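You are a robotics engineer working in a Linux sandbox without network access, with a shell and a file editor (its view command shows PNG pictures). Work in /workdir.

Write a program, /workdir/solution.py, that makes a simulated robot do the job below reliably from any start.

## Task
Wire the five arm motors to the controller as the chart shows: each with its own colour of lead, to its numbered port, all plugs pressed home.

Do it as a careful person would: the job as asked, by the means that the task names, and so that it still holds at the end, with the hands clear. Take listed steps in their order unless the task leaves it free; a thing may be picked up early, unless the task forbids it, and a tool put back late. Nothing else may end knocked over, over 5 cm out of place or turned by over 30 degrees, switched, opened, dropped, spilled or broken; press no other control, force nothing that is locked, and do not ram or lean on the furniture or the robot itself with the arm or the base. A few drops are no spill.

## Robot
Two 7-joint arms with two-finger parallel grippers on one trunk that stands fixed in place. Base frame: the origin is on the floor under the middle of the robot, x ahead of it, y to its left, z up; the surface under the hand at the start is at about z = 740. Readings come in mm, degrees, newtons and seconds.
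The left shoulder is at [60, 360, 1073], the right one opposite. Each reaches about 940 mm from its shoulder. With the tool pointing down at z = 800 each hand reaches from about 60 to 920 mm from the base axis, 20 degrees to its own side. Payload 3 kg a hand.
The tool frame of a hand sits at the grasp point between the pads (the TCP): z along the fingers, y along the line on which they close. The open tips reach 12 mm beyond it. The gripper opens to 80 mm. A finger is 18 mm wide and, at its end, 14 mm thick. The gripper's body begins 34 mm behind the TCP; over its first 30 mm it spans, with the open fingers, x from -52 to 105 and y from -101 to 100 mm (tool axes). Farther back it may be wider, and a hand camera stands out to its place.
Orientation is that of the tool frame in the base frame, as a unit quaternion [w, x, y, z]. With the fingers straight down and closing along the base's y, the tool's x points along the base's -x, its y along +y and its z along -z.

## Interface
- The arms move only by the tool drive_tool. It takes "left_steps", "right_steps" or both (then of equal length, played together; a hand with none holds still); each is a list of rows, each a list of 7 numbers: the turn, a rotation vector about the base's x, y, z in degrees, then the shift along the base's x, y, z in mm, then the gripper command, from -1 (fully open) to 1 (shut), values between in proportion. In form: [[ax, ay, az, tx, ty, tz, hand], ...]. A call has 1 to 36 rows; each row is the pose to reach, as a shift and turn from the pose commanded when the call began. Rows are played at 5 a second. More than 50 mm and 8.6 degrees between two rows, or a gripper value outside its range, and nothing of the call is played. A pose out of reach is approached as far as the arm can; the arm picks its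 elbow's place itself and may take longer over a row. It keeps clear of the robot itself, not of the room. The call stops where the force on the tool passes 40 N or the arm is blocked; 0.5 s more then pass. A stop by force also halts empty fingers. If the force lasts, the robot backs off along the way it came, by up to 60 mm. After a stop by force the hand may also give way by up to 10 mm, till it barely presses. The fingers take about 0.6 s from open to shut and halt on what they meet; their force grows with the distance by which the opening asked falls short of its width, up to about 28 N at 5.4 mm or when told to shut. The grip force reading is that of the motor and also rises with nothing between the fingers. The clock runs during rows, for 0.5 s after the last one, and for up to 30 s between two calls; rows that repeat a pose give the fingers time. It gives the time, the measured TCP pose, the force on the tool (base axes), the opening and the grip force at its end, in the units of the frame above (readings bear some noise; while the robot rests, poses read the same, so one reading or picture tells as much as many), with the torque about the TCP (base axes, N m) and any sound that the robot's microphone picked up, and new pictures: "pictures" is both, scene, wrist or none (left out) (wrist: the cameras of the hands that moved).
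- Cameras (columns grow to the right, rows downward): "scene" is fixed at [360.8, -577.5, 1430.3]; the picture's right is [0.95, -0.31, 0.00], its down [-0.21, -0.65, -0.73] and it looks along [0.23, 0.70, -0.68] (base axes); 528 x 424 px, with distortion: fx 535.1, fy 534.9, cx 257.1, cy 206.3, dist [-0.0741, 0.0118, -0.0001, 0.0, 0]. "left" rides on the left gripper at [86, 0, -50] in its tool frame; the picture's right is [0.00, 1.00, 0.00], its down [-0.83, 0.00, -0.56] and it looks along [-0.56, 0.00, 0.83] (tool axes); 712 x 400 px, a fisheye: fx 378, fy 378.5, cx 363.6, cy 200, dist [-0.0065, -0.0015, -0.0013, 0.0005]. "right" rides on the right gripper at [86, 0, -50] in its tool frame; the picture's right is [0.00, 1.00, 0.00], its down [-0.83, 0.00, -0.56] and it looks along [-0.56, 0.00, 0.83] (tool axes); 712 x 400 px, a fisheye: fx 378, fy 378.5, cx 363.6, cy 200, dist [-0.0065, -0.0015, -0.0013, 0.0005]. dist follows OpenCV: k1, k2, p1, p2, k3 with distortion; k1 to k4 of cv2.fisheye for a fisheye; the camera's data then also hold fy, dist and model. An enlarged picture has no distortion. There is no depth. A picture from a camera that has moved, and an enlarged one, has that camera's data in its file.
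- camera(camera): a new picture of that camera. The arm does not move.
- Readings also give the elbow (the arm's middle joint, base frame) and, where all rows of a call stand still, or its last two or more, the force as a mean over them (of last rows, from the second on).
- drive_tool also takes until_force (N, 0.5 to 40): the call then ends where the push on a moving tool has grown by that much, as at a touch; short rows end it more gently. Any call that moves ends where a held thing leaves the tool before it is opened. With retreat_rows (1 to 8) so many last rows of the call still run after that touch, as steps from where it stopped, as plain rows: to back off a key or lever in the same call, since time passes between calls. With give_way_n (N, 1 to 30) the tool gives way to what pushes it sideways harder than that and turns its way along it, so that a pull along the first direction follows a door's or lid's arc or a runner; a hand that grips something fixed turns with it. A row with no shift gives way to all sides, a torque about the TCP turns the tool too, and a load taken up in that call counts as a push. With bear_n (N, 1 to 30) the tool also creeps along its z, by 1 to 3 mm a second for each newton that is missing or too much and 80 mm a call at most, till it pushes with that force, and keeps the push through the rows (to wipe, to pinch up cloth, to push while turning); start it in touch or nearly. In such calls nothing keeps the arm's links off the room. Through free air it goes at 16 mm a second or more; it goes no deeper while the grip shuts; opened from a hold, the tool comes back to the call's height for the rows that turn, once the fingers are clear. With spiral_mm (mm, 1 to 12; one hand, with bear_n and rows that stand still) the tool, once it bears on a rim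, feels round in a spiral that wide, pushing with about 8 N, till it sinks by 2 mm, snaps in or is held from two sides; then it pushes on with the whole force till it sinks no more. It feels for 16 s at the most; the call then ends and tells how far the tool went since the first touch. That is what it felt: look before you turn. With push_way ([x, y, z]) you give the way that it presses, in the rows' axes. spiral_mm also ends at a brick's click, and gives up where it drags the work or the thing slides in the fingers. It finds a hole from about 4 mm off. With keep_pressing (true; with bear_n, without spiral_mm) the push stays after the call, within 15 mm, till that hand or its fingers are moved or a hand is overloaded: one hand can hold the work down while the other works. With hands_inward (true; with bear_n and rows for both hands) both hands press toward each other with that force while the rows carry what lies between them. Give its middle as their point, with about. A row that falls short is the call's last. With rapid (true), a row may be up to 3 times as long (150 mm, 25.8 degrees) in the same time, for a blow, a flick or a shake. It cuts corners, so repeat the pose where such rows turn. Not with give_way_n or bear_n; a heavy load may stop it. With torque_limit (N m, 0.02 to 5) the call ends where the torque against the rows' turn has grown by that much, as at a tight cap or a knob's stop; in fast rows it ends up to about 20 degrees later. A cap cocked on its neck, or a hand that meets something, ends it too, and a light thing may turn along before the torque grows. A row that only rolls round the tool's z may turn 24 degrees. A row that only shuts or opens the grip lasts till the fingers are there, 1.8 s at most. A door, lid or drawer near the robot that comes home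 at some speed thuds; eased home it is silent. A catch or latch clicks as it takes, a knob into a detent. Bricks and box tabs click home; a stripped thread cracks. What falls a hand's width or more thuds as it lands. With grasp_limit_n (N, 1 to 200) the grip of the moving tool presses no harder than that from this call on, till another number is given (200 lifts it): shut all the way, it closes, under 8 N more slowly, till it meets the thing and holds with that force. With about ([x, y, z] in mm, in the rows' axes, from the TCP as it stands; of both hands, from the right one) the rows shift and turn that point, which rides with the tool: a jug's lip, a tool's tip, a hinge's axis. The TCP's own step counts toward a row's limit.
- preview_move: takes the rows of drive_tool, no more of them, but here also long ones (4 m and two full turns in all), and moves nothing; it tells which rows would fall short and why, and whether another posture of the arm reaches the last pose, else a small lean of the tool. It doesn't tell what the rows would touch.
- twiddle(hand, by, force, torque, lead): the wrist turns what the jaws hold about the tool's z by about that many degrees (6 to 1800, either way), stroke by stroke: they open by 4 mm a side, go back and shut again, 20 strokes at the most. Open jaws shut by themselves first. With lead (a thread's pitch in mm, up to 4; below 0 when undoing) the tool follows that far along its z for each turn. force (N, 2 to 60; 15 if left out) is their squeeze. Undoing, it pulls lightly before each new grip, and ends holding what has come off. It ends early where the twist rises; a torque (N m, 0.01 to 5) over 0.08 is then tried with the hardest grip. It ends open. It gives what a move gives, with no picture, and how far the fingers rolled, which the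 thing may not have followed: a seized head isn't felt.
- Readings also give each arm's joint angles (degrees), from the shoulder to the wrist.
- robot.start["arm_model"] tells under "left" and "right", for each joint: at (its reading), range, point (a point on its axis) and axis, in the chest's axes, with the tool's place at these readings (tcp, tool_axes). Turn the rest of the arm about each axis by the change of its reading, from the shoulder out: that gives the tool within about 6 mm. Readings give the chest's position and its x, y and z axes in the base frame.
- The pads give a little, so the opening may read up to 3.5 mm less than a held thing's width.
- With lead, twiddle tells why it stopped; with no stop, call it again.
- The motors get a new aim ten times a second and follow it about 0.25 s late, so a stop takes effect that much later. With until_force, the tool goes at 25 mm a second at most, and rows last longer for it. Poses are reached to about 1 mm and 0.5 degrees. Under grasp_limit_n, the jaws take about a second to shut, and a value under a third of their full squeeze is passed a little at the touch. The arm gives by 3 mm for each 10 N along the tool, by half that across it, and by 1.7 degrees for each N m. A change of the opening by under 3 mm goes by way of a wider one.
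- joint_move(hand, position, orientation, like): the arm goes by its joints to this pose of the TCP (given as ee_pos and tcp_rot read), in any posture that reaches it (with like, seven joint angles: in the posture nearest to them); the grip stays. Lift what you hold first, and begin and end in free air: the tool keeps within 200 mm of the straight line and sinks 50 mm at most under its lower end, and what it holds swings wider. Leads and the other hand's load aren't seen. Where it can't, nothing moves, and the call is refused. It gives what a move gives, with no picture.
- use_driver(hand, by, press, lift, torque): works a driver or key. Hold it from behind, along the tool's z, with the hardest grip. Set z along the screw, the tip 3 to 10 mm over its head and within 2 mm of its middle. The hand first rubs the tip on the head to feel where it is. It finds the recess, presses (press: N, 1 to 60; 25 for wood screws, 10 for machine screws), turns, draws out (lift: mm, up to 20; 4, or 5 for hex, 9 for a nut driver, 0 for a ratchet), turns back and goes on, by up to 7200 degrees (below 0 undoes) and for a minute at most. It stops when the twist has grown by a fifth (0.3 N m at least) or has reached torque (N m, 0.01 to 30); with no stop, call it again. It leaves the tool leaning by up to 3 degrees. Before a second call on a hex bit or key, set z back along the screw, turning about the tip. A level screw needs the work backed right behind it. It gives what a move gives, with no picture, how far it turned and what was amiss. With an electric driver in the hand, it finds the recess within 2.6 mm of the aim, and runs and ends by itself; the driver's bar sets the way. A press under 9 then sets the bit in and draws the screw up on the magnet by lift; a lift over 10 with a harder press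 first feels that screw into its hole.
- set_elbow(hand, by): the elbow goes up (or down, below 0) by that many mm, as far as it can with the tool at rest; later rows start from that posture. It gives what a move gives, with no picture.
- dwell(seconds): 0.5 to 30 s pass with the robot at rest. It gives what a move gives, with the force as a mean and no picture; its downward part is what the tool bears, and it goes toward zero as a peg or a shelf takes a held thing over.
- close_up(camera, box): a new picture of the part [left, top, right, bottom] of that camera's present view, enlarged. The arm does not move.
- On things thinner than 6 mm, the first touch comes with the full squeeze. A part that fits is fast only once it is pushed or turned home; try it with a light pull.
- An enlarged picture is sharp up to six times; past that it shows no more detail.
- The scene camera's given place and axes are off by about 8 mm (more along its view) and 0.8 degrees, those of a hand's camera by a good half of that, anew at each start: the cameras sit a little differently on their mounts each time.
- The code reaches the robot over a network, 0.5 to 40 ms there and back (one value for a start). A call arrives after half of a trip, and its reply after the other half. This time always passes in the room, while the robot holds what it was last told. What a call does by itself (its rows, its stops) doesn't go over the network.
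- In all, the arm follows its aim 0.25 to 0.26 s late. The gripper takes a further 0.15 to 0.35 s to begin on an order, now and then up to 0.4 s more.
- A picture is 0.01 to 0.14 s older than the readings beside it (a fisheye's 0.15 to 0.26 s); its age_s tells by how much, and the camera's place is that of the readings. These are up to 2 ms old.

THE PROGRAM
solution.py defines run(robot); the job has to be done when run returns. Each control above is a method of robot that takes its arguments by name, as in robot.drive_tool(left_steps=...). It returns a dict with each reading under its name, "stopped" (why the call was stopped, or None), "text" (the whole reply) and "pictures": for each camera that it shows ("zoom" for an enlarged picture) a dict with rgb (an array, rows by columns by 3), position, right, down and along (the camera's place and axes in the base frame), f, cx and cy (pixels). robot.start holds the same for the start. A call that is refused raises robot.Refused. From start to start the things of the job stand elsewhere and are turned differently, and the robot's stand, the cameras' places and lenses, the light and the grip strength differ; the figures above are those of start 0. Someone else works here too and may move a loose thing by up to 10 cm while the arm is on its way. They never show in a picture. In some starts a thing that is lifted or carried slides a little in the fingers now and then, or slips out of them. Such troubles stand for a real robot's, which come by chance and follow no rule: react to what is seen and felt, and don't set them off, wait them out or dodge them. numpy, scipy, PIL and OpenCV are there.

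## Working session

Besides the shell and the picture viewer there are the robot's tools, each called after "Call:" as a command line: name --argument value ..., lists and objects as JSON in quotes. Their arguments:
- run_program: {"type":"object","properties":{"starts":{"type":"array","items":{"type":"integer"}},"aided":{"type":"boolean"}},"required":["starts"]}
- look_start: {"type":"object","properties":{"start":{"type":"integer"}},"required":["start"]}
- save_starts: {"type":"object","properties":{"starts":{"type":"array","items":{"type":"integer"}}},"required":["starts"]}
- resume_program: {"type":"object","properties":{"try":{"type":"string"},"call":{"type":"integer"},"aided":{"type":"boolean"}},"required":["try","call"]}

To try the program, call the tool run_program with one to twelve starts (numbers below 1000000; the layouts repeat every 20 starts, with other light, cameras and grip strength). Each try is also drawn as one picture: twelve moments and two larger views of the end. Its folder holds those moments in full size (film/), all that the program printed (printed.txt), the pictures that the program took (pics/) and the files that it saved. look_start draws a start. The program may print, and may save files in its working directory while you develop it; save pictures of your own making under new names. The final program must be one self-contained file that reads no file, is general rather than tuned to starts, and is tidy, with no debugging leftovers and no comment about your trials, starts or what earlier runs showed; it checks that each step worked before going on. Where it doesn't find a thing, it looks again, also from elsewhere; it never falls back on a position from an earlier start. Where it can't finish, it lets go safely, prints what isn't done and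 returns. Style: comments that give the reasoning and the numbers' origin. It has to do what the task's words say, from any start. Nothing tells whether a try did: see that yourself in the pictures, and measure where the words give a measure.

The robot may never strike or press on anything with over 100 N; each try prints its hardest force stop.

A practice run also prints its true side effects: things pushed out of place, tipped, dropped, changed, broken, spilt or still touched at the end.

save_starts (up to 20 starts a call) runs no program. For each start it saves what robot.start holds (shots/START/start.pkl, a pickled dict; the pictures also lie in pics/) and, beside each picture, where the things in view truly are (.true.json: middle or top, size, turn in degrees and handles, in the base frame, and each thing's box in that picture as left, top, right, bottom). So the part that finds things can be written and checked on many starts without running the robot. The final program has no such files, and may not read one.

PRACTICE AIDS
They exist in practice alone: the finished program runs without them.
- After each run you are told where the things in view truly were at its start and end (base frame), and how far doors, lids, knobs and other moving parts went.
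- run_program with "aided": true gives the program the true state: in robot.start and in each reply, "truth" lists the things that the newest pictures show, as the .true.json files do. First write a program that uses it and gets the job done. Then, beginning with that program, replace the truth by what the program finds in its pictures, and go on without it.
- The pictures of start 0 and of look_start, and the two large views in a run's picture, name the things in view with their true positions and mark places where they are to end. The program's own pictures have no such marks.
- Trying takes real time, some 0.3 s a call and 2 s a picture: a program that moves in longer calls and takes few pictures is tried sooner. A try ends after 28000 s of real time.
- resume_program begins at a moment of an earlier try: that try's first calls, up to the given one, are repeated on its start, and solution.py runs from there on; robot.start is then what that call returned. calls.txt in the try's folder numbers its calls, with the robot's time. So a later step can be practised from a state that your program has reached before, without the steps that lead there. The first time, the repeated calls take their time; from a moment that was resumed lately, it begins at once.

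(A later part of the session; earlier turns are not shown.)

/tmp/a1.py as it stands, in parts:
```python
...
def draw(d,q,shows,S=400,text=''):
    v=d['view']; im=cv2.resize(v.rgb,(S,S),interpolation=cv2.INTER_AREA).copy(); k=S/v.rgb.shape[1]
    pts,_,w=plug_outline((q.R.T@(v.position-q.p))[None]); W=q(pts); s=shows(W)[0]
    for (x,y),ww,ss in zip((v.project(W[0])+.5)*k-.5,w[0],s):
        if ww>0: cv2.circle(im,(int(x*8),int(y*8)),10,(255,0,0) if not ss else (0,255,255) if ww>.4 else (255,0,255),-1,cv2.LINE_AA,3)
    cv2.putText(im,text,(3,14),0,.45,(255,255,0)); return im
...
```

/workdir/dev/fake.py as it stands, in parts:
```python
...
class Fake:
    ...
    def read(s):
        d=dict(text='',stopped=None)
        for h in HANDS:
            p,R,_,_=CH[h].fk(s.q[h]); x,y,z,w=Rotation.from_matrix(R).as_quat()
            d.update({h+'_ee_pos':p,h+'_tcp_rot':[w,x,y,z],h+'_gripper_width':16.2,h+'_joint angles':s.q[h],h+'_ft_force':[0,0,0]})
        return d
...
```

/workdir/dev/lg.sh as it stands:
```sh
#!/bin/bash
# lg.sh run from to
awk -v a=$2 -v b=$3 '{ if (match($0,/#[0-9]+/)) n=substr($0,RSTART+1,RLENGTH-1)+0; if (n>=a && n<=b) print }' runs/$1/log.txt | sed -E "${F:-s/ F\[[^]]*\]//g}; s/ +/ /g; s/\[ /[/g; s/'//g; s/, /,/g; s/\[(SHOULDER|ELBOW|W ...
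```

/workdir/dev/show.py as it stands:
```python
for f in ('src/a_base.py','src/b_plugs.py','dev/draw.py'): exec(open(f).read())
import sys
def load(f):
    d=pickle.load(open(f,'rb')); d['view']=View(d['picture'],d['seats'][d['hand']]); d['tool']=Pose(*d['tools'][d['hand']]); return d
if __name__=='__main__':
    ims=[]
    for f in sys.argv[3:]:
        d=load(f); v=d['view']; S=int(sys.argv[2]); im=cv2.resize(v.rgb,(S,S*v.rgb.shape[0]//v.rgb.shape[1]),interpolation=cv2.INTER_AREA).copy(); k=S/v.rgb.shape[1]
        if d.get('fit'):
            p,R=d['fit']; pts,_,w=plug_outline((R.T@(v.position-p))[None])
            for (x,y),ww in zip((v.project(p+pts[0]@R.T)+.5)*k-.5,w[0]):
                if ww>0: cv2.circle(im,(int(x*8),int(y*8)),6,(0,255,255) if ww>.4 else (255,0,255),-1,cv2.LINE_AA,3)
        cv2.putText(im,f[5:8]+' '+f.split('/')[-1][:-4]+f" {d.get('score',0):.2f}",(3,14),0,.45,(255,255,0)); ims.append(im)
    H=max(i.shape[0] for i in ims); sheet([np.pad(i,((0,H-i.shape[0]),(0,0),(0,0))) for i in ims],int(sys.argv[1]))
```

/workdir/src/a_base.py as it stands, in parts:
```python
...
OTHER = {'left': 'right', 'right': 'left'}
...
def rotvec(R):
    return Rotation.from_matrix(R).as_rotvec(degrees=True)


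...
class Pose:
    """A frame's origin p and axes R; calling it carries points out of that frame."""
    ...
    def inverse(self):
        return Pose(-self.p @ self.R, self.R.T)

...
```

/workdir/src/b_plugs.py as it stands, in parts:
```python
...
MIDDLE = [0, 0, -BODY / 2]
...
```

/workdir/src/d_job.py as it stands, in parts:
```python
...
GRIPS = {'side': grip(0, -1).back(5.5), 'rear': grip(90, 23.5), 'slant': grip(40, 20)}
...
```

View /workdir/m.png

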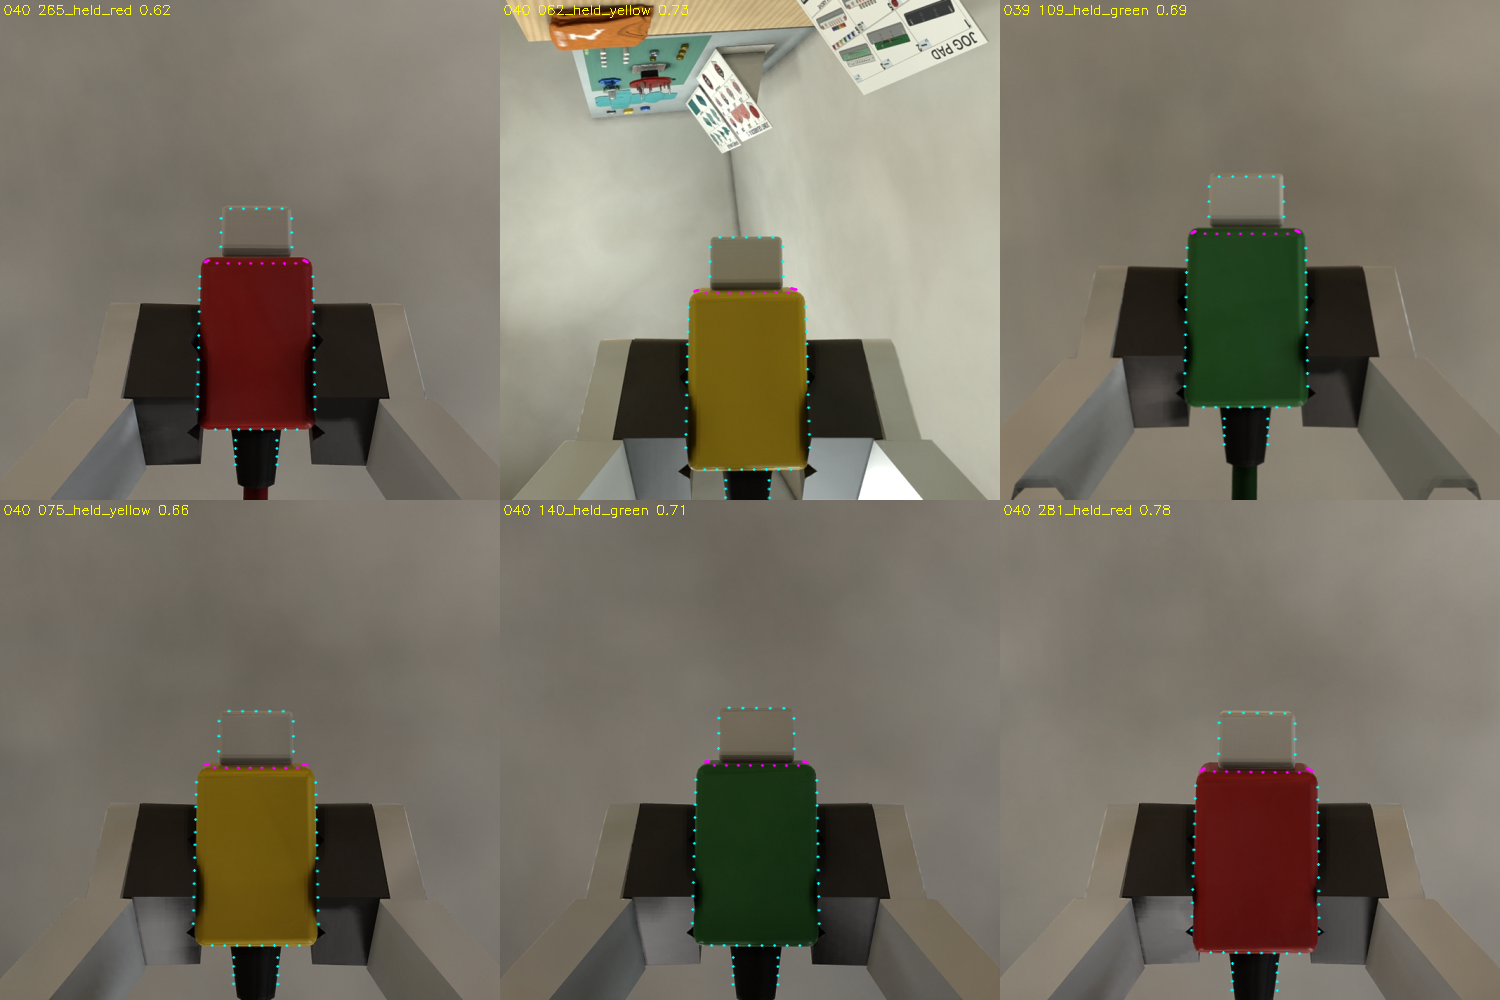

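```bash
cd /workdir && export OMP_NUM_THREADS=1 OPENBLAS_NUM_THREADS=1; R=runs/040_start317; python3 dev/show.py 4 450 $R/271_hang* $R/381_home* $R/390_home* $R/406_hang* $R/410_hang* $R/415_hang* $R/420_hang* $R/440_hang* $R/445_hang* $R/450_hang* $(ls $R/5[12]*_hang* | head -1) $(ls $R/5[67]*_hang* | head -1); cp m.png m1.png; ls $R/*lying_blue* $R/*lying_red*; python3 dev/show.py 2 900 $(ls $R/*lying_red* | head -2) $(ls $R/*lying_blue* | head -2)
```

```text
runs/040_start317/224_lying_red.pkl
runs/040_start317/225_lying_red.pkl
runs/040_start317/227_lying_red.pkl
runs/040_start317/303_lying_blue.pkl
runs/040_start317/304_lying_blue.pkl
runs/040_start317/306_lying_blue.pkl
```

View /workdir/m1.png

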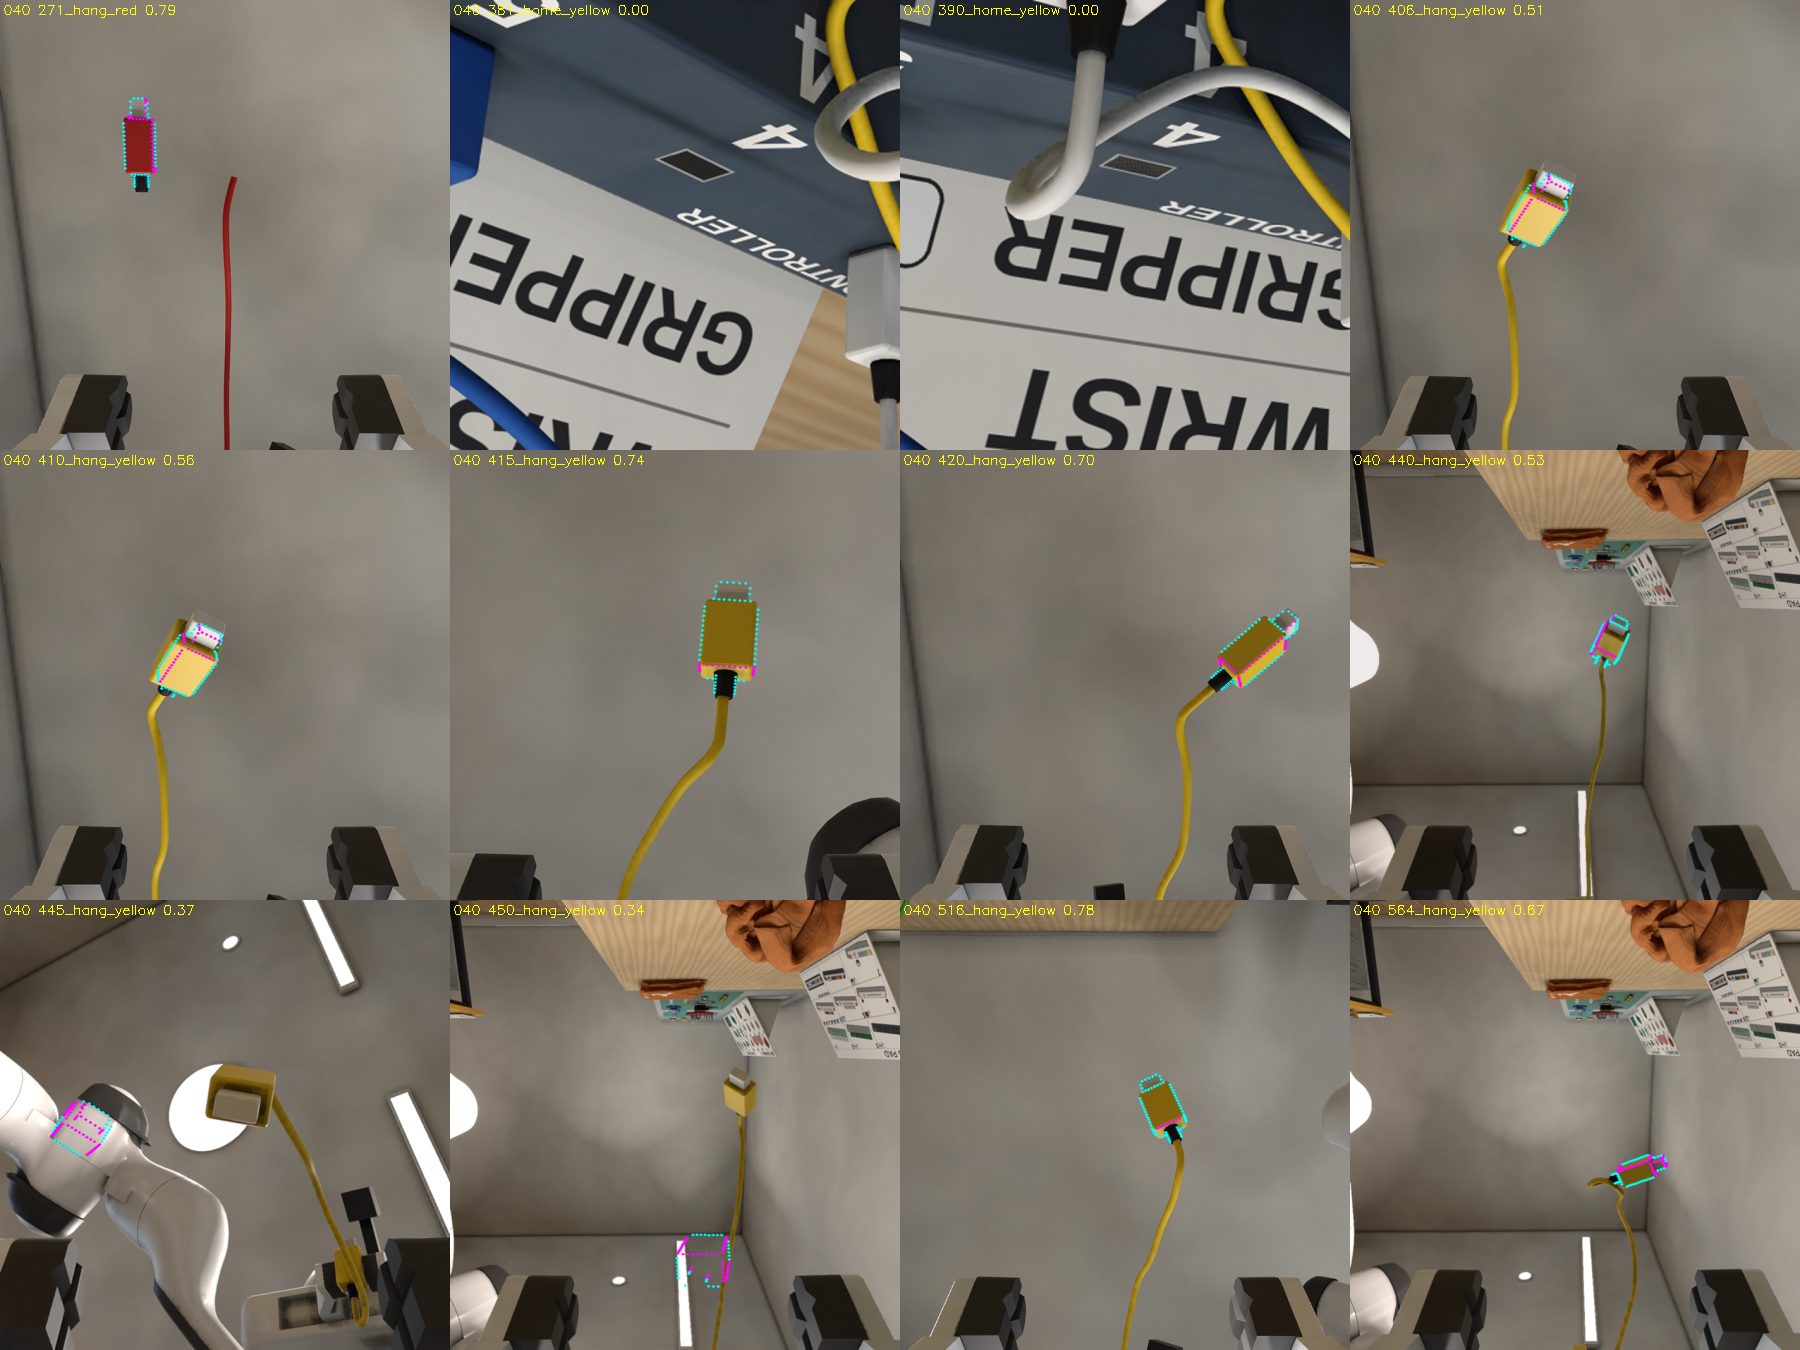

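View /workdir/m.png

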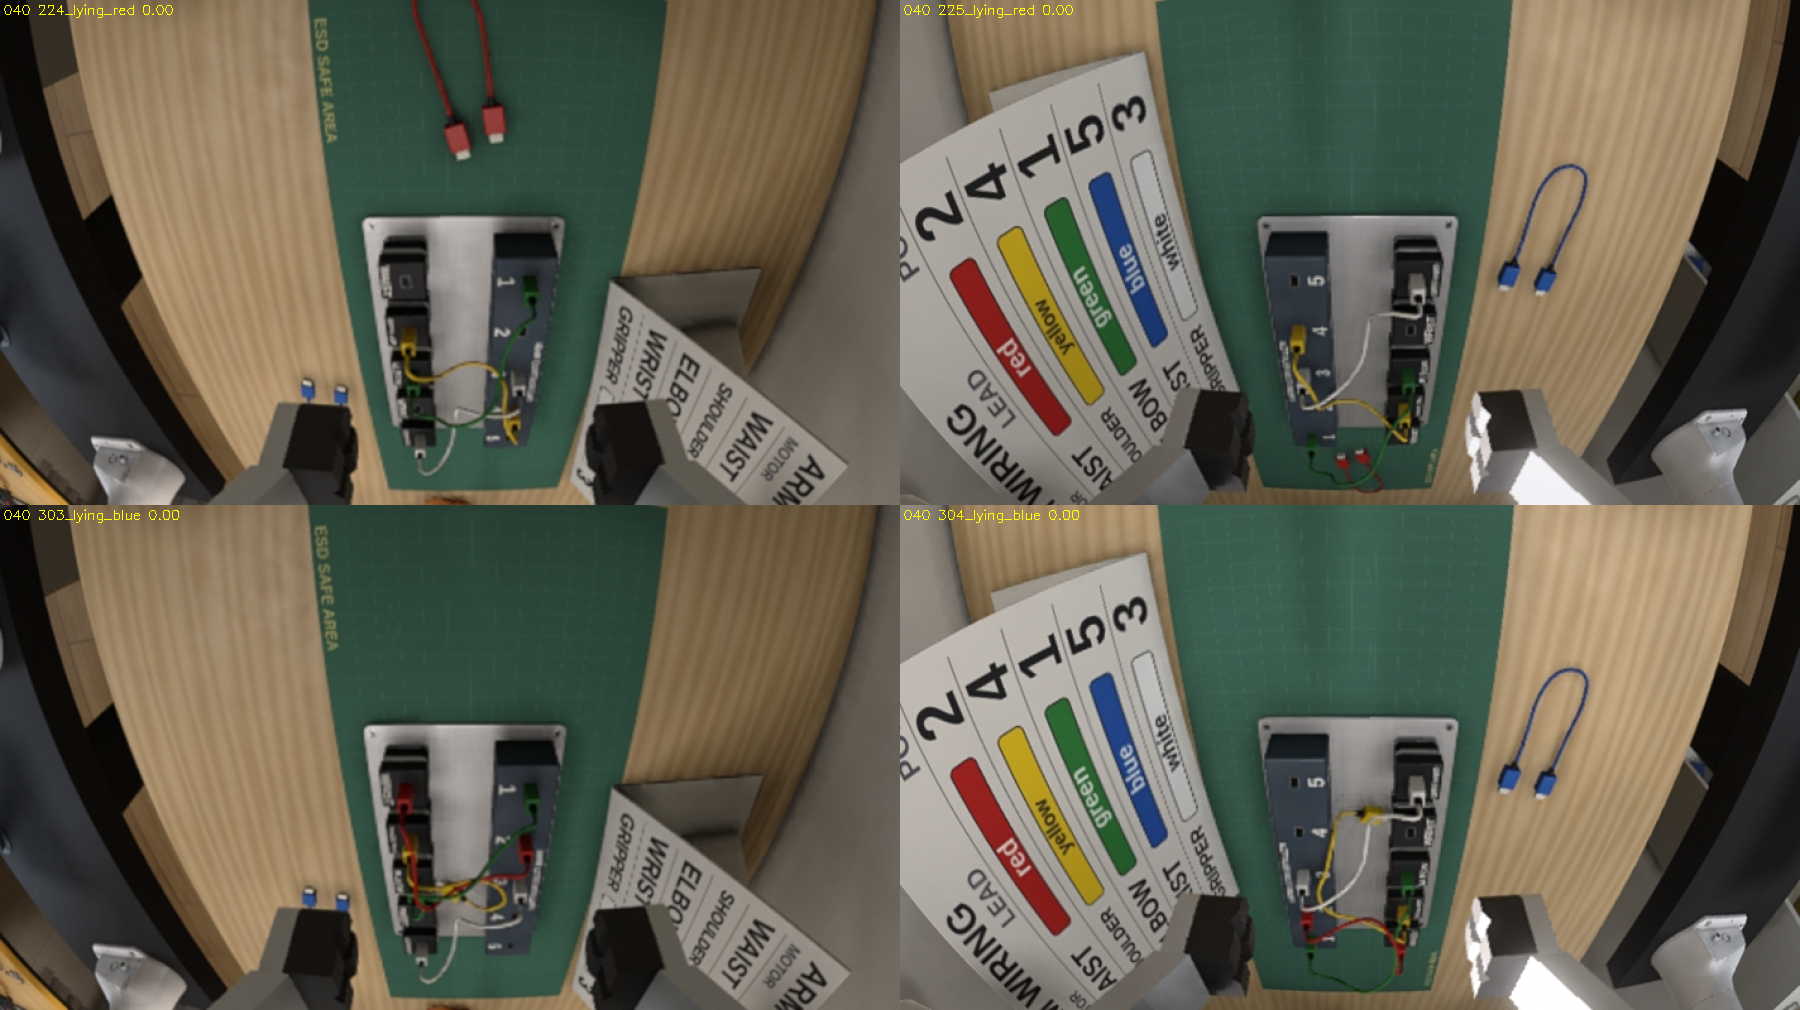

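```bash
cd /workdir; F='s/xxx//' W=230 bash dev/lg.sh 040_start317 452 530 | grep -v dwell; grep -h "heard: pop" -B1 runs/0*/log.txt | cut -c1-230 | head -40
```

```text
 #452 t1113.7 n16 l [681.7,341.3,1079.6] F[-0.4,-0.1,-0.1] w34.4 q[11 13 -10 101 2 67 -90] e346
STEP #452 t1113.7 yellow {left: None,right: any}  13:56:32
 #453 t1118.6 n22 l [480.2,131.3,1047.4] F[-0.6,0.5,0.4] w54.4 q[14 -8 -5 145 82 69 -134] e359 r [453.1,-55.7,1253.6] F[-0.5,0.7,-0.6] w16.2 q[22 -5 17 96 -3 98 -27] e-318
 hang #455 0.75 guess [480. 0. 998.] c [491.7 -55.1 1007.9] yaw -11 tilt 47 
 hang #457 0.74 guess [480. 0. 998.] c [491.6 -55.5 1007.9] yaw -11 tilt 47 
 #458 t1148.2 n17 l [479.4,63.3,1021.4] F[0.0,0.8,0.1] w54.4 q[20 -4 1 142 86 57 -160] e338 r [437.8,-3.2,1241.6] F[0.3,-0.3,0.3] w16.2 q[25 0 20 92 -3 98 -18] e-302
 hang #460 0.71 guess [476.1 -4.4 995.5] c [472.5 -6.7 996.2] yaw -11 tilt 45 
 #461 t1151.2 n2 l [472.3,48.2,1014.8] F[-0.1,1.0,-0.4] w54.4 q[22 -4 3 143 92 53 -163] e335
 hang #463 0.75 guess [472.5 -6.7 996.2] c [472. -5.6 996.1] yaw -12 tilt 45 
 #464 t1156.3 n8 l [476.7,4.2,991.5] F[0.7,0.4,0.8] w54.4 q[24 2 6 138 97 49 -166] e314
 #465 t1157.8 n1 l [476.8,4.4,991.5] F[-0.2,0.3,-0.1] w16.3 q[24 2 6 138 97 49 -165] e311
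STEP #465 t1157.8 yellow {left: side,right: any}  13:57:51
 #466 t1161.2 n14 l [481.3,49.2,1099.9] F[-0.4,0.4,-0.7] w16.3 q[16 -6 20 121 2 65 -55] e323 r [480.4,-109.0,1118.9] F[-1.0,-0.2,-0.8] w16.2 q[28 -18 -5 137 39 53 -89] e-376
 #467 t1162.3 n1 r [480.3,-109.0,1118.8] F[-0.7,-0.2,-0.6] w40.1 q[28 -18 -5 137 39 53 -89] e-376
STEP #467 t1162.3 yellow {left: any,right: None}  13:58:06
 #468 t1166.2 n17 l [505.5,55.9,1254.1] F[-0.6,0.5,0.1] w16.3 q[17 -2 21 93 -9 91 -77] e313 r [480.3,-132.3,1049.4] F[-1.2,-1.0,0.1] w54.1 q[31 -9 -22 145 80 67 -134] e-372
 #469 t1167.9 n0 joint_move r [480.2,-132.0,1049.8] F[0.1,0.2,0.5] w54.1 q[-4 -8 12 145 83 72 -134] e-345
 hang #471 0.81 guess [480. -0. 998.] c [512.4 -5.8 1024.1] yaw 84 tilt 53 
 hang #473 0.78 guess [480. -0. 998.] c [504.5 -4.6 1023.1] yaw 79 tilt 54 
 #474 t1193.7 n23 l [427.2,17.4,1226.0] F[-0.9,-0.5,0.0] w16.3 q[18 -4 23 98 2 96 3] e312 r [479.2,-64.0,1021.5] F[-0.7,-0.5,0.0] w54.1 q[2 -4 19 142 86 58 -86] e-331
 hang #476 0.79 guess [485.7 3. 994.7] c [495.5 -3.2 995.3] yaw -30 tilt 62 
 #477 t1198.8 n2 r [487.0,-56.4,1018.1] F[-0.1,-0.4,0.0] w54.1 q[3 -4 20 140 86 54 -81] e-331
 hang #479 0.79 guess [495.5 -3.2 995.3] c [494.6 -1.9 994.8] yaw -30 tilt 62 
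 #480 t1206.2 n8 r [488.1,-10.5,991.8] F[1.2,0.3,-0.3] w54.1 q[6 3 23 137 91 48 -84] e-317
 #481 t1206.9 n1 r [487.6,-12.0,993.0] F[-1.0,0.9,-0.9] w54.1 q[6 3 23 137 91 48 -84] e-319
 #482 t1208.6 n1 r [488.1,-12.1,993.0] F[-1.0,0.2,0.2] w16.1 q[6 3 23 137 91 48 -84] e-316
STEP #482 t1208.6 yellow {left: any,right: side}  13:59:20
 #483 t1211.8 n13 l [480.1,108.9,1179.6] F[-0.6,0.2,0.4] w16.3 q[24 -18 1 126 21 65 -72] e367 r [480.2,0.8,1041.4] F[0.4,-0.7,0.2] w16.1 q[8 -3 24 135 80 46 -118] e-317
 #484 t1212.9 n1 l [480.0,108.9,1179.6] F[0.0,-0.2,0.0] w40.3 q[24 -18 1 126 21 65 -72] e367
 NOTE #484 [heard: thud]
 held #485 0.86 moved [4.6 -0. -0.1] [-0.1 -9.4 0. ] c [480.2 9. 1041.1] yaw 0 tilt 37 
 #486 t1215.4 n9 l [480.8,27.8,1066.8] F[-0.8,0.0,-0.3] w40.2 q[32 -8 0 135 48 43 -92] e341
 #487 t1217.3 n7 {until_force: 7} l [480.5,19.7,1055.4] F[0.2,2.9,4.0] w40.0 q[32 -6 1 135 50 42 -92] e333
 #488 t1218.4 n1 l [480.4,20.0,1055.0] F[0.2,4.1,3.4] w16.3 q[32 -6 1 135 50 42 -92] e334
 #489 t1219.6 n1 r [479.9,0.6,1041.3] F[-0.3,-1.4,-0.5] w56.2 q[8 -3 24 136 80 46 -118] e-321
 #490 t1221.3 n6 l [481.7,67.3,1117.2] F[0.3,0.2,-0.1] w16.3 q[29 -15 -2 134 43 51 -88] e368 r [479.5,-48.7,1074.8] F[0.5,0.4,-0.8] w56.2 q[5 -11 20 139 76 54 -115] e-332
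STEP #490 t1221.3 yellow {left: rear,right: None}  13:59:55
 #491 t1225.4 n18 l [424.7,57.9,1397.7] F[0.1,-1.0,-0.5] w16.4 q[30 -10 0 83 21 104 -80] e345 r [408.4,-38.5,1247.9] F[1.0,-0.1,-0.5] w54.3 q[9 -39 20 146 90 53 -97] e-353
 hang #493 0.76 guess [440. 90. 1198.] c [402. 91.7 1177.1] yaw -25 tilt 20 
 hang #495 0.75 guess [440. 90. 1198.] c [406. 85.4 1176.6] yaw -24 tilt 20 
 #496 t1247.7 n8 r [396.5,40.2,1212.6] F[0.7,0.3,0.0] w54.3 q[8 -32 34 140 87 41 -70] e-331
 hang #498 0.73 guess [406. 85.4 1176.6] c [406.6 85.7 1176.7] yaw -26 tilt 22 
 #499 t1253.8 n8 r [409.0,82.4,1187.9] F[-0.6,-0.1,0.1] w54.3 q[7 -23 40 135 94 32 -75] e-314
 #500 t1254.9 n1 r [408.9,82.4,1187.9] F[0.2,0.1,-0.5] w16.4 q[7 -23 40 135 94 32 -75] e-314
STEP #500 t1254.9 yellow {left: rear,right: slant}  14:01:20
 held #501 0.72 moved [-0.7 -0.2 0.9] [-0.2 -0.5 -0. ] c [407.4 86.5 1176.7] yaw -25 tilt 22 
 #502 t1260.5 n25 l [739.9,-20.2,952.1] F[-1.2,-0.4,-0.8] w16.5 q[29 53 0 55 0 72 29] e212 r [584.4,-105.9,948.1] F[0.1,1.6,0.1] w16.4 q[-6 12 28 132 99 31 -134] e-334
 aside #503 0.44 moved [0.6 0.1 2.8] [-0.1 2.2 0. ] c [740. -19.9 931.6] yaw 90 tilt 2 
 held #504 0.29 moved [0.1 0.2 0. ] [0.6 -0. -0.2] c [739.9 -19.7 931.6] yaw -90 tilt 2 
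 #505 t1263.0 n8 l [738.7,-20.5,839.7] F[-0.4,0.1,0.3] w16.5 q[29 58 0 63 -1 57 30] e208 r [585.0,-85.6,872.6] F[0.3,0.0,0.1] w16.4 q[-5 25 29 126 110 27 -150] e-337
 #506 t1263.7 n1 l [740.0,-21.2,830.1] F[-0.1,0.0,0.4] w16.7 q[30 59 0 62 -1 56 30] e203
 #507 t1266.4 n14 {until_force: 17} l [741.1,-23.1,827.9] F[-1.0,-1.1,1.8] w17.1 q[29 60 0 62 -1 56 30] e208
 NOTE #507 ["stopped in row 11 (left hand): the force on the tool changed by as much as was asked; the commanded pose now lies on the rows line,as far along as the tool got"]
 #508 t1271.5 n5 {bear_n: 18,push_way: [0,0,-1],spiral_mm: 5} l [740.2,-31.2,830.3] F[0.5,-2.0,6.2] w3.5 q[30 60 0 60 -1 57 30] e202
 NOTE #508 [the left tool went since the first touch: [-0.8,-8.5,1.9],stopped in row 5 (left hand): the force on the tool passed its limit at 40 N (the readings are from after the stop); the commanded pose is now the measured one]
REGROUP #508 t1271.5 yellow setbacks 6 afresh True {left: rear,right: slant} 
 #509 t1272.2 n11 l [741.7,-29.2,834.6] F[0.1,-0.6,0.7] w2.6 q[30 60 0 60 -1 57 30] e201 r [585.3,-85.6,872.4] F[-0.5,0.1,-0.1] w16.6 q[-5 25 29 126 110 27 -150] e-337
 NOTE #509 [heard: thud,stopped in row 1 (left hand): the force on the tool passed its limit at 40 N (the readings are from after the stop); the commanded pose is now the measured one]
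 #510 t1273.0 n1 l [741.1,-31.2,834.2] F[-0.3,1.7,6.7] w2.6 q[30 60 0 60 -1 57 30] e202 r [585.4,-85.5,873.6] F[0.4,-0.2,-0.7] w16.6 q[-5 24 29 126 110 27 -150] e-336
REGROUP #510 t1273.0 yellow setbacks 7 afresh False {left: rear,right: slant} 
 #511 t1275.7 n11 l [629.1,-33.9,982.2] F[-1.1,-0.2,-0.2] w2.6 q[34 29 1 92 -2 57 36] e235 r [475.0,-86.5,1023.7] F[1.2,1.2,-0.5] w16.6 q[-3 -15 33 149 104 35 -121] e-316
 #512 t1276.8 n1 r [475.1,-86.5,1023.6] F[0.0,0.5,-0.3] w34.5 q[-3 -15 33 149 104 35 -121] e-316
 #513 t1280.3 n15 r [681.6,-258.8,1080.2] F[-0.2,-0.4,0.5] w34.5 q[-14 15 25 99 -7 67 -76] e-361
STEP #513 t1280.3 yellow {left: any,right: None}  14:02:55
 #514 t1286.3 n27 l [495.5,-32.2,1196.9] F[0.6,0.0,-1.1] w2.6 q[40 -6 0 113 10 55 -29] e332 r [479.9,-132.2,1047.2] F[0.5,0.5,-0.3] w54.5 q[-21 -10 29 145 84 74 -134] e-327
 hang #516 0.78 guess [480. -0. 998.] c [462.7 -2.4 1006.5] yaw 2 tilt 43 
 hang #518 0.80 guess [480. -0. 998.] c [463. -1.3 1006.7] yaw 2 tilt 42 
 #519 t1302.1 n11 r [474.5,-48.6,986.7] F[0.6,-0.1,-0.5] w54.5 q[-17 25 30 134 92 91 -183] e-379
 hang #521 0.64 guess [463. -1.3 1006.7] c [461.4 -6.2 1009.8] yaw 2 tilt 54 
REGROUP #521 t1303.1 yellow setbacks 8 afresh False {left: any,right: None} 
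 #522 t1305.3 n1 r [474.5,-48.7,986.7] F[-0.1,0.5,-0.3] w34.6 q[-17 25 30 134 92 91 -183] e-379
 #523 t1310.2 n22 r [683.1,-259.6,1079.6] F[0.4,-1.0,0.8] w34.6 q[-8 15 19 99 -5 67 -78] e-358
STEP #523 t1310.2 yellow {left: any,right: None}  14:04:27
 #524 t1315.0 n21 l [464.5,-32.2,1197.2] F[0.2,0.0,-0.5] w2.6 q[41 -3 -3 106 20 73 -82] e322 r [479.6,-131.7,1047.8] F[-0.2,-0.9,-0.7] w54.6 q[-11 -9 19 145 83 72 -133] e-338
 hang #526 0.75 guess [480. -0. 998.] c [462.5 7.7 1005.8] yaw -56 tilt 46 
 hang #528 0.76 guess [480. -0. 998.] c [462.4 10. 1006.2] yaw -56 tilt 46 
REGROUP #528 t1327.1 yellow setbacks 9 afresh True {left: any,right: None} 
 #529 t1329.5 n1 r [479.6,-131.7,1047.7] F[0.1,-0.4,1.1] w34.4 q[-11 -9 19 145 83 72 -134] e-336
 #530 t1333.3 n16 r [682.0,-259.9,1080.7] F[0.0,0.2,0.8] w34.4 q[-11 15 22 99 -6 67 -77] e-358
 #198 t392.5 n13  l [690.7, -10.4, 838.7] F[-0.9, -0.5, 0.2] w16.4 q[ 20  49  13  80 -13  52  37]
   NOTE #198 ['heard: pop']
--
 #212 t553.1 n13  l [689.4, 163.6, 837.9] F[-0.3, 0.1, 0.3] w16.2 q[  6  37  12 102 -11  42  25] e314
   NOTE #212 ['heard: pop']
--
 #302 t673.9 n13  l [689.2, 53.6, 838.6] F[-0.8, -0.6, -0.1] w16.3 q[21 43  6 90 -6 47 29] e254
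   NOTE #302 ['heard: pop']
--
 #182 t426.3 n13  l [690.1, 163.5, 837.7] F[-0.3, 0.1, 0.0] w16.4 q[ 17  37   0 102   0  42  17] e283
   NOTE #182 ['heard: pop']
--
 #524 t1549.3 n30  l [425.4, 56.0, 1210.4] F[0.2, -0.3, 0.2] w16.7 q[  1 -30  29 129  29  64 -46] e321 r [451.7, -131.8, 1047.8] F[0.8, 0.3, -0.2] w53.9 q[ -10  -14   18  150   84   73 -134] e-332
   NOTE #524 ['heard: pop']
--
 #590 t1726.2 n13  l [690.1, -21.7, 838.3] F[0.2, 0.2, 0.5] w16.6 q[ 22  51  13  78 -12  53  37] e234
   NOTE #590 ['heard: pop']
--
 #269 t604.0 n29  l [455.2, 57.3, 1398.6] F[1.0, 0.0, -0.8] w16.2 q[ 28 -15   4  92  12  87 -31] e354 r [406.4, -37.5, 1249.0] F[0.4, 0.1, 0.1] w54.2 q[ 22 -38  10 146  86  45 -97] e-395
   NOTE #269 ['heard: pop']
--
 #403 t883.8 n13  l [630.3, 103.4, 838.4] F[-0.6, 0.4, 0.3] w16.4 q[ 14  32  10 110  -9  38  30] e285
   NOTE #403 ['heard: pop']
```

```bash
cd /workdir && W=230 bash dev/lg.sh 040_start304 246 285 | grep -v "dwell\|\[\] | true"
```

```text
 #246 t554.4 n0 joint_move l [630.9,289.1,1075.2] w50.4 q[-2 5 9 112 0 63 -83] e352
 lying #247 0.4s [(1.28,652,188,-79),(1.27,675,187,-91)] | true []
 #249 t558.9 n11 l [675.1,171.0,843.7] w50.4 q[-3 35 18 109 17 35 -93] e350 r [630.9,-310.3,1079.2] w50.1 q[-4 4 9 112 -1 64 -85] e-352
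 lying #250 0.3s [(1.32,675,187,-93),(1.22,653,188,-82)] | true []
 #251 t562.1 n7 l [655.8,165.2,775.2] w28.5 q[-1 40 18 113 20 22 -89] e339
 #252 t562.8 n1 l [655.7,165.6,777.2] w28.5 q[-1 40 18 113 20 23 -88] e340
 #253 t565.2 n8 {until_force: 7} l [657.1,158.8,759.1] w28.5 q[0 43 17 112 19 21 -87] e331
 NOTE #253 ["stopped in row 8 (left hand): the force on the tool changed by as much as was asked; the commanded pose now lies on the rows line,as far along as the tool got"]
 #254 t566.5 n11 {until_force: 7} l [656.1,161.5,758.4] w28.5 q[0 43 17 112 19 21 -88] e335
 NOTE #254 ["stopped in row 4 (left hand): the force on the tool changed by as much as was asked; the commanded pose now lies on the rows line,as far along as the tool got"]
REGROUP #254 t566.5 red setbacks 1 afresh False {left: None,right: None} 
 #255 t567.6 n1 l [656.1,161.5,758.5] w34.4 q[0 43 17 112 19 21 -88] e335
 #256 t571.5 n17 l [630.6,290.7,1079.1] w34.4 q[-6 4 14 112 -1 64 -82] e350
 #257 t572.7 n1 r [631.0,-310.4,1079.0] w34.1 q[-4 4 9 112 -1 64 -85] e-352
 #258 t573.6 n2 r [631.0,-310.4,1079.1] w34.1 q[-4 4 9 112 -1 64 -85] e-352
STEP #258 t573.6 red {left: None,right: None}  13:34:48
 #259 t574.5 n2 l [630.8,291.0,1079.8] w50.5 q[-6 4 14 112 -1 64 -82] e352 r [630.3,-309.8,1080.2] w49.9 q[-4 4 9 112 -1 64 -84] e-355
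 lying #260 0.4s [(1.28,652,188,-80),(1.26,674,190,-95)] | true []
 #262 t579.0 n10 l [651.1,198.1,846.2] w50.5 q[-2 30 16 114 3 35 -86] e344 r [631.4,-310.4,1080.0] w49.9 q[-4 4 9 112 0 63 -84] e-354
 lying #263 0.5s [(1.23,653,187,-82),(1.26,675,190,-95)] | true []
 #264 t583.5 n10 l [674.2,172.1,845.9] w50.5 q[-6 35 21 108 13 37 -94] e352 r [629.8,-308.9,1079.9] w49.9 q[-4 4 9 112 0 64 -85] e-354
 lying #265 0.5s [(1.27,653,187,-81)] | true []
 #266 t588.0 n11 l [650.7,200.7,845.4] w50.5 q[-1 29 15 117 4 32 -73] e344 r [630.3,-308.7,1080.2] w49.9 q[-4 4 9 112 -1 64 -84] e-357
 lying #267 0.5s [(1.34,653,187,-81),(1.27,676,190,-93)] | true []
 #268 t592.6 n11 l [674.4,173.7,846.0] w50.5 q[-5 35 20 109 14 36 -94] e354 r [631.1,-311.4,1080.5] w49.9 q[-4 4 9 112 0 64 -84] e-351
 lying #269 0.5s [(1.35,675,190,-95),(1.27,653,187,-81)] | true []
REGROUP #269 t592.6 red setbacks 2 afresh False {left: None,right: None} 
 #270 t595.6 n1 l [674.4,173.7,846.1] w34.7 q[-5 35 20 109 14 36 -94] e354
 #271 t598.9 n14 l [631.1,288.9,1078.9] w34.7 q[-8 4 16 112 -1 64 -82] e353
 #272 t600.0 n1 r [630.9,-311.3,1080.4] w34.0 q[-4 4 9 113 -1 63 -84] e-353
 #273 t601.0 n2 r [631.2,-310.7,1080.6] w34.0 q[-4 4 9 112 0 64 -85] e-352
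STEP #273 t601.0 red {left: None,right: None}  13:35:38
 #274 t601.9 n2 l [630.5,289.2,1079.6] w50.6 q[-8 4 16 112 -2 64 -82] e353 r [631.6,-310.2,1079.5] w49.9 q[-4 4 9 112 -1 64 -84] e-355
 lying #275 0.4s [(1.3,652,188,-80),(1.27,675,190,-93)] | true []
 #277 t606.6 n11 l [674.2,174.4,845.2] w50.6 q[-6 35 21 109 14 36 -94] e359 r [629.8,-310.0,1079.6] w49.9 q[-4 4 9 112 0 64 -85] e-354
 lying #278 0.6s [(1.34,675,190,-96),(1.26,653,187,-81)] | true []
 #279 t611.5 n10 l [653.9,198.6,846.3] w50.6 q[-3 31 17 114 3 36 -87] e350 r [629.6,-309.9,1079.8] w49.9 q[-4 4 9 113 -1 63 -84] e-352
 lying #280 0.5s [(1.25,653,188,-82),(1.24,675,190,-94)] | true []
 #281 t615.8 n10 l [672.3,175.3,844.8] w50.6 q[-6 35 20 109 14 36 -95] e355 r [630.4,-309.7,1079.7] w49.9 q[-4 4 9 112 0 64 -85] e-351
 lying #282 0.5s [(1.32,675,190,-95),(1.27,653,188,-81)] | true []
 #283 t619.8 n7 l [672.8,167.2,776.5] w28.5 q[-4 44 20 106 13 31 -96] e354
 #284 t620.5 n1 l [672.9,167.2,777.6] w28.5 q[-4 43 20 106 13 31 -96] e351
 #285 t622.6 n8 {until_force: 7} l [672.8,160.9,758.7] w28.5 q[-3 46 19 105 12 30 -96] e347
```

```bash
cd /workdir && export OMP_NUM_THREADS=1 OPENBLAS_NUM_THREADS=1; cat > /tmp/h4.py <<'E'
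for f in ('src/a_base.py','src/b_plugs.py','src/c_arms.py','src/d_job.py','dev/draw.py'): exec(open(f).read())
import glob,re
np.set_printoptions(precision=1,suppress=True,linewidth=200)
rows=[]; G=GRIPS['slant'].inverse(); print('nominal middle in tool',G(MIDDLE))
for d in sorted(glob.glob('runs/03[3-9]_*')+glob.glob('runs/04*')):
    try: L=open(d+'/log.txt').read()
    except: continue
    for m in re.finditer(r"STEP #(\d+) t\S+ (\w+) \{'left': '(rear|slant)', 'right': '(rear|slant)'\}[^\n]*\n([^\n]*)\n([^\n]*)\n([^\n]*)\n",L):
        n=int(m[1])+1; f=glob.glob(f'{d}/{n:03d}_held*')
        if not f: continue
        D=pickle.load(open(f[0],'rb')); h='left' if m[3]=='slant' else 'right'
        rel=Pose(*D['tools'][h]).inverse()@Pose(*D['fit'])
        w=re.findall(r' w([\d.]+)',m[6])
        if len(w)<2: continue
        later=''
        for g in sorted(glob.glob(d+'/*_held_*')):
            k=int(g.split('/')[-1][:3])
            if n<k<n+16:
                E=pickle.load(open(g,'rb'))
                if E['hand']==h and E['kind'][OTHER[h]] is None:
                    r2=Pose(*E['tools'][h]).inverse()@Pose(*E['fit']); later=f"slide {(r2(MIDDLE)-rel(MIDDLE))[[0,2]]} {rotvec(r2.R@rel.R.T)[1]:.0f}"; break
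        out=-(rel(MIDDLE)-G(MIDDLE))@G.R[:,0]
        rows.append((out,f"{d[5:]} {n} {m[2]:6} {rel(MIDDLE)[[0,2]]} tilt {rotvec(rel.R@G.R.T)[1]:.0f} {later} {'SLIP' if min(map(float,w))<10 else ''}"))
for r in sorted(rows): print(f'{r[0]:.1f}',r[1])
E
python3 /tmp/h4.py | awk 'NR==1 || NR%4==0 || /SLIP/ || $1>2.0'
```

```text
nominal middle in tool [6.1 0.  5.1]
-2.8 034_start108 125 green  [6.4 1.7] tilt -5 slide [-0.9  0.5] 5 
-2.6 039_start217 314 blue   [7.8 3.2] tilt -8 slide [ 1.4 -1. ] 0 
-2.4 034_start105 259 red    [8.5 4.1] tilt -9 slide [-0.9 -0.1] -0 
-2.1 035_start101 279 red    [7.2 3.3] tilt -7 slide [ 1.  -0.5] 0 
-2.0 035_start102 601 yellow [6.  2.4] tilt -4 slide [0.5 0.2] -1 
-1.8 034_start108 319 blue   [7.5 4. ] tilt -7  
-1.5 039_start217 72 yellow [6.8 3.7] tilt -7 slide [-0.9  0.6] 3 
-1.4 039_start204 301 blue   [6.5 3.6] tilt -7 slide [ 0.9 -0.9] 4 
-1.4 038_start210 181 white  [6.9 4. ] tilt -9 slide [ 1.5 -1. ] 3 
-1.2 040_start317 140 green  [7.  4.3] tilt -7 slide [-0.4 -0. ] 4 
-1.1 040_start313 274 red    [5.7 3.3] tilt -8 slide [-0.3 -0. ] 4 
-0.8 040_start313 206 white  [6.2 4.2] tilt -7 slide [-1.9  0.8] 4 
-0.7 035_start102 194 green  [5.9 4. ] tilt -5 slide [ 0.3 -0.6] -3 
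-0.5 039_start207 235 red    [5.5 4. ] tilt -7 slide [-1.3 -1. ] -0 
-0.5 039_start211 109 green  [5.7 4.2] tilt -5  SLIP
-0.4 038_start202 127 green  [6.1 4.6] tilt -8 slide [ 0.  -0.1] 3 
-0.3 038_start202 191 white  [5.3 4. ] tilt -6 slide [ 1.1 -1.1] -2 
-0.2 039_start217 192 white  [5.4 4.2] tilt -6 slide [ 0.3 -0.3] -2 
-0.1 038_start201 264 red    [5.7 4.7] tilt -5 slide [-1.1 -0. ] -0 
0.2 034_start109 204 white  [5.3 4.7] tilt -6 slide [ 0.  -0.1] -2 
0.3 040_start319 226 white  [6.1 5.5] tilt -3 slide [ 1.7 -1.3] -1 
0.3 039_start204 57 yellow [5.5 5.1] tilt -7 slide [ 0.6 -0.3] 3 
0.4 033_start99 315 blue   [5.4 5. ] tilt -9 slide [ 2.  -0.9] 2 
0.6 033_start86 58 yellow [5.7 5.6] tilt -8 slide [ 1.1 -1.5] -2 
0.8 040_start319 79 yellow [5.6 5.8] tilt -4  
1.0 039_start211 122 green  [5.9 6.2] tilt -4 slide [ 0.8 -1.2] 0 
1.3 034_start105 320 blue   [5.6 6.3] tilt -9 slide [ 1.2 -1. ] -2 
1.3 040_start304 62 yellow [6.1 6.8] tilt -7  SLIP
1.3 040_start319 153 green  [5.5 6.4] tilt -6 slide [-0.6 -0.1] 1 
1.4 035_start102 556 blue   [5.3 6.4] tilt -8 slide [ 0.5 -0.1] 0 
1.8 034_start109 146 green  [4.8 6.5] tilt -5 slide [-0.1 -1.3] -6 
2.1 040_start319 288 red    [4.4 6.5] tilt -6 slide [ 0.5 -0.5] 0 
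2.1 038_start202 68 yellow [5.1 7.1] tilt -5 slide [ 1.2 -1. ] -4 
2.4 038_start202 315 blue   [3.6 6.1] tilt -7  
2.5 039_start216 68 yellow [4.8 7.4] tilt -4 slide [ 0.2 -0.7] -3 
2.6 034_start108 202 white  [7.6 9.8] tilt -6 slide [ 0.4 -0.7] -6 
2.6 039_start211 50 yellow [4.3 7. ] tilt -8 slide [ 0.9 -0.8] -1 
2.8 040_start319 374 blue   [5.3 8.2] tilt -1 slide [ 1.  -1.1] -7 
3.8 034_start103 196 white  [3.5 7.9] tilt -5 slide [ 0.6 -0.4] -4 
4.0 034_start109 324 blue   [2.8 7.5] tilt -6 slide [ 1.2 -1.6] -4 
4.6 039_start220 317 blue   [1.6 7.4] tilt 0 slide [ 0.7 -0.4] -5 
5.2 040_start320 343 blue   [1.5 8.1] tilt 0 slide [ 1.9 -1.6] -5 
5.6 040_start317 265 red    [1.9 8.9] tilt -5  SLIP
6.9 033_start86 241 red    [ 1.9 10.6] tilt -3 slide [ 0.5 -0.7] -6 
```

```bash
cd /workdir && export OMP_NUM_THREADS=1 OPENBLAS_NUM_THREADS=1; R=runs/040_start317; python3 dev/show.py 2 600 $R/503_* $R/504_*
```

```text
(no output)
```

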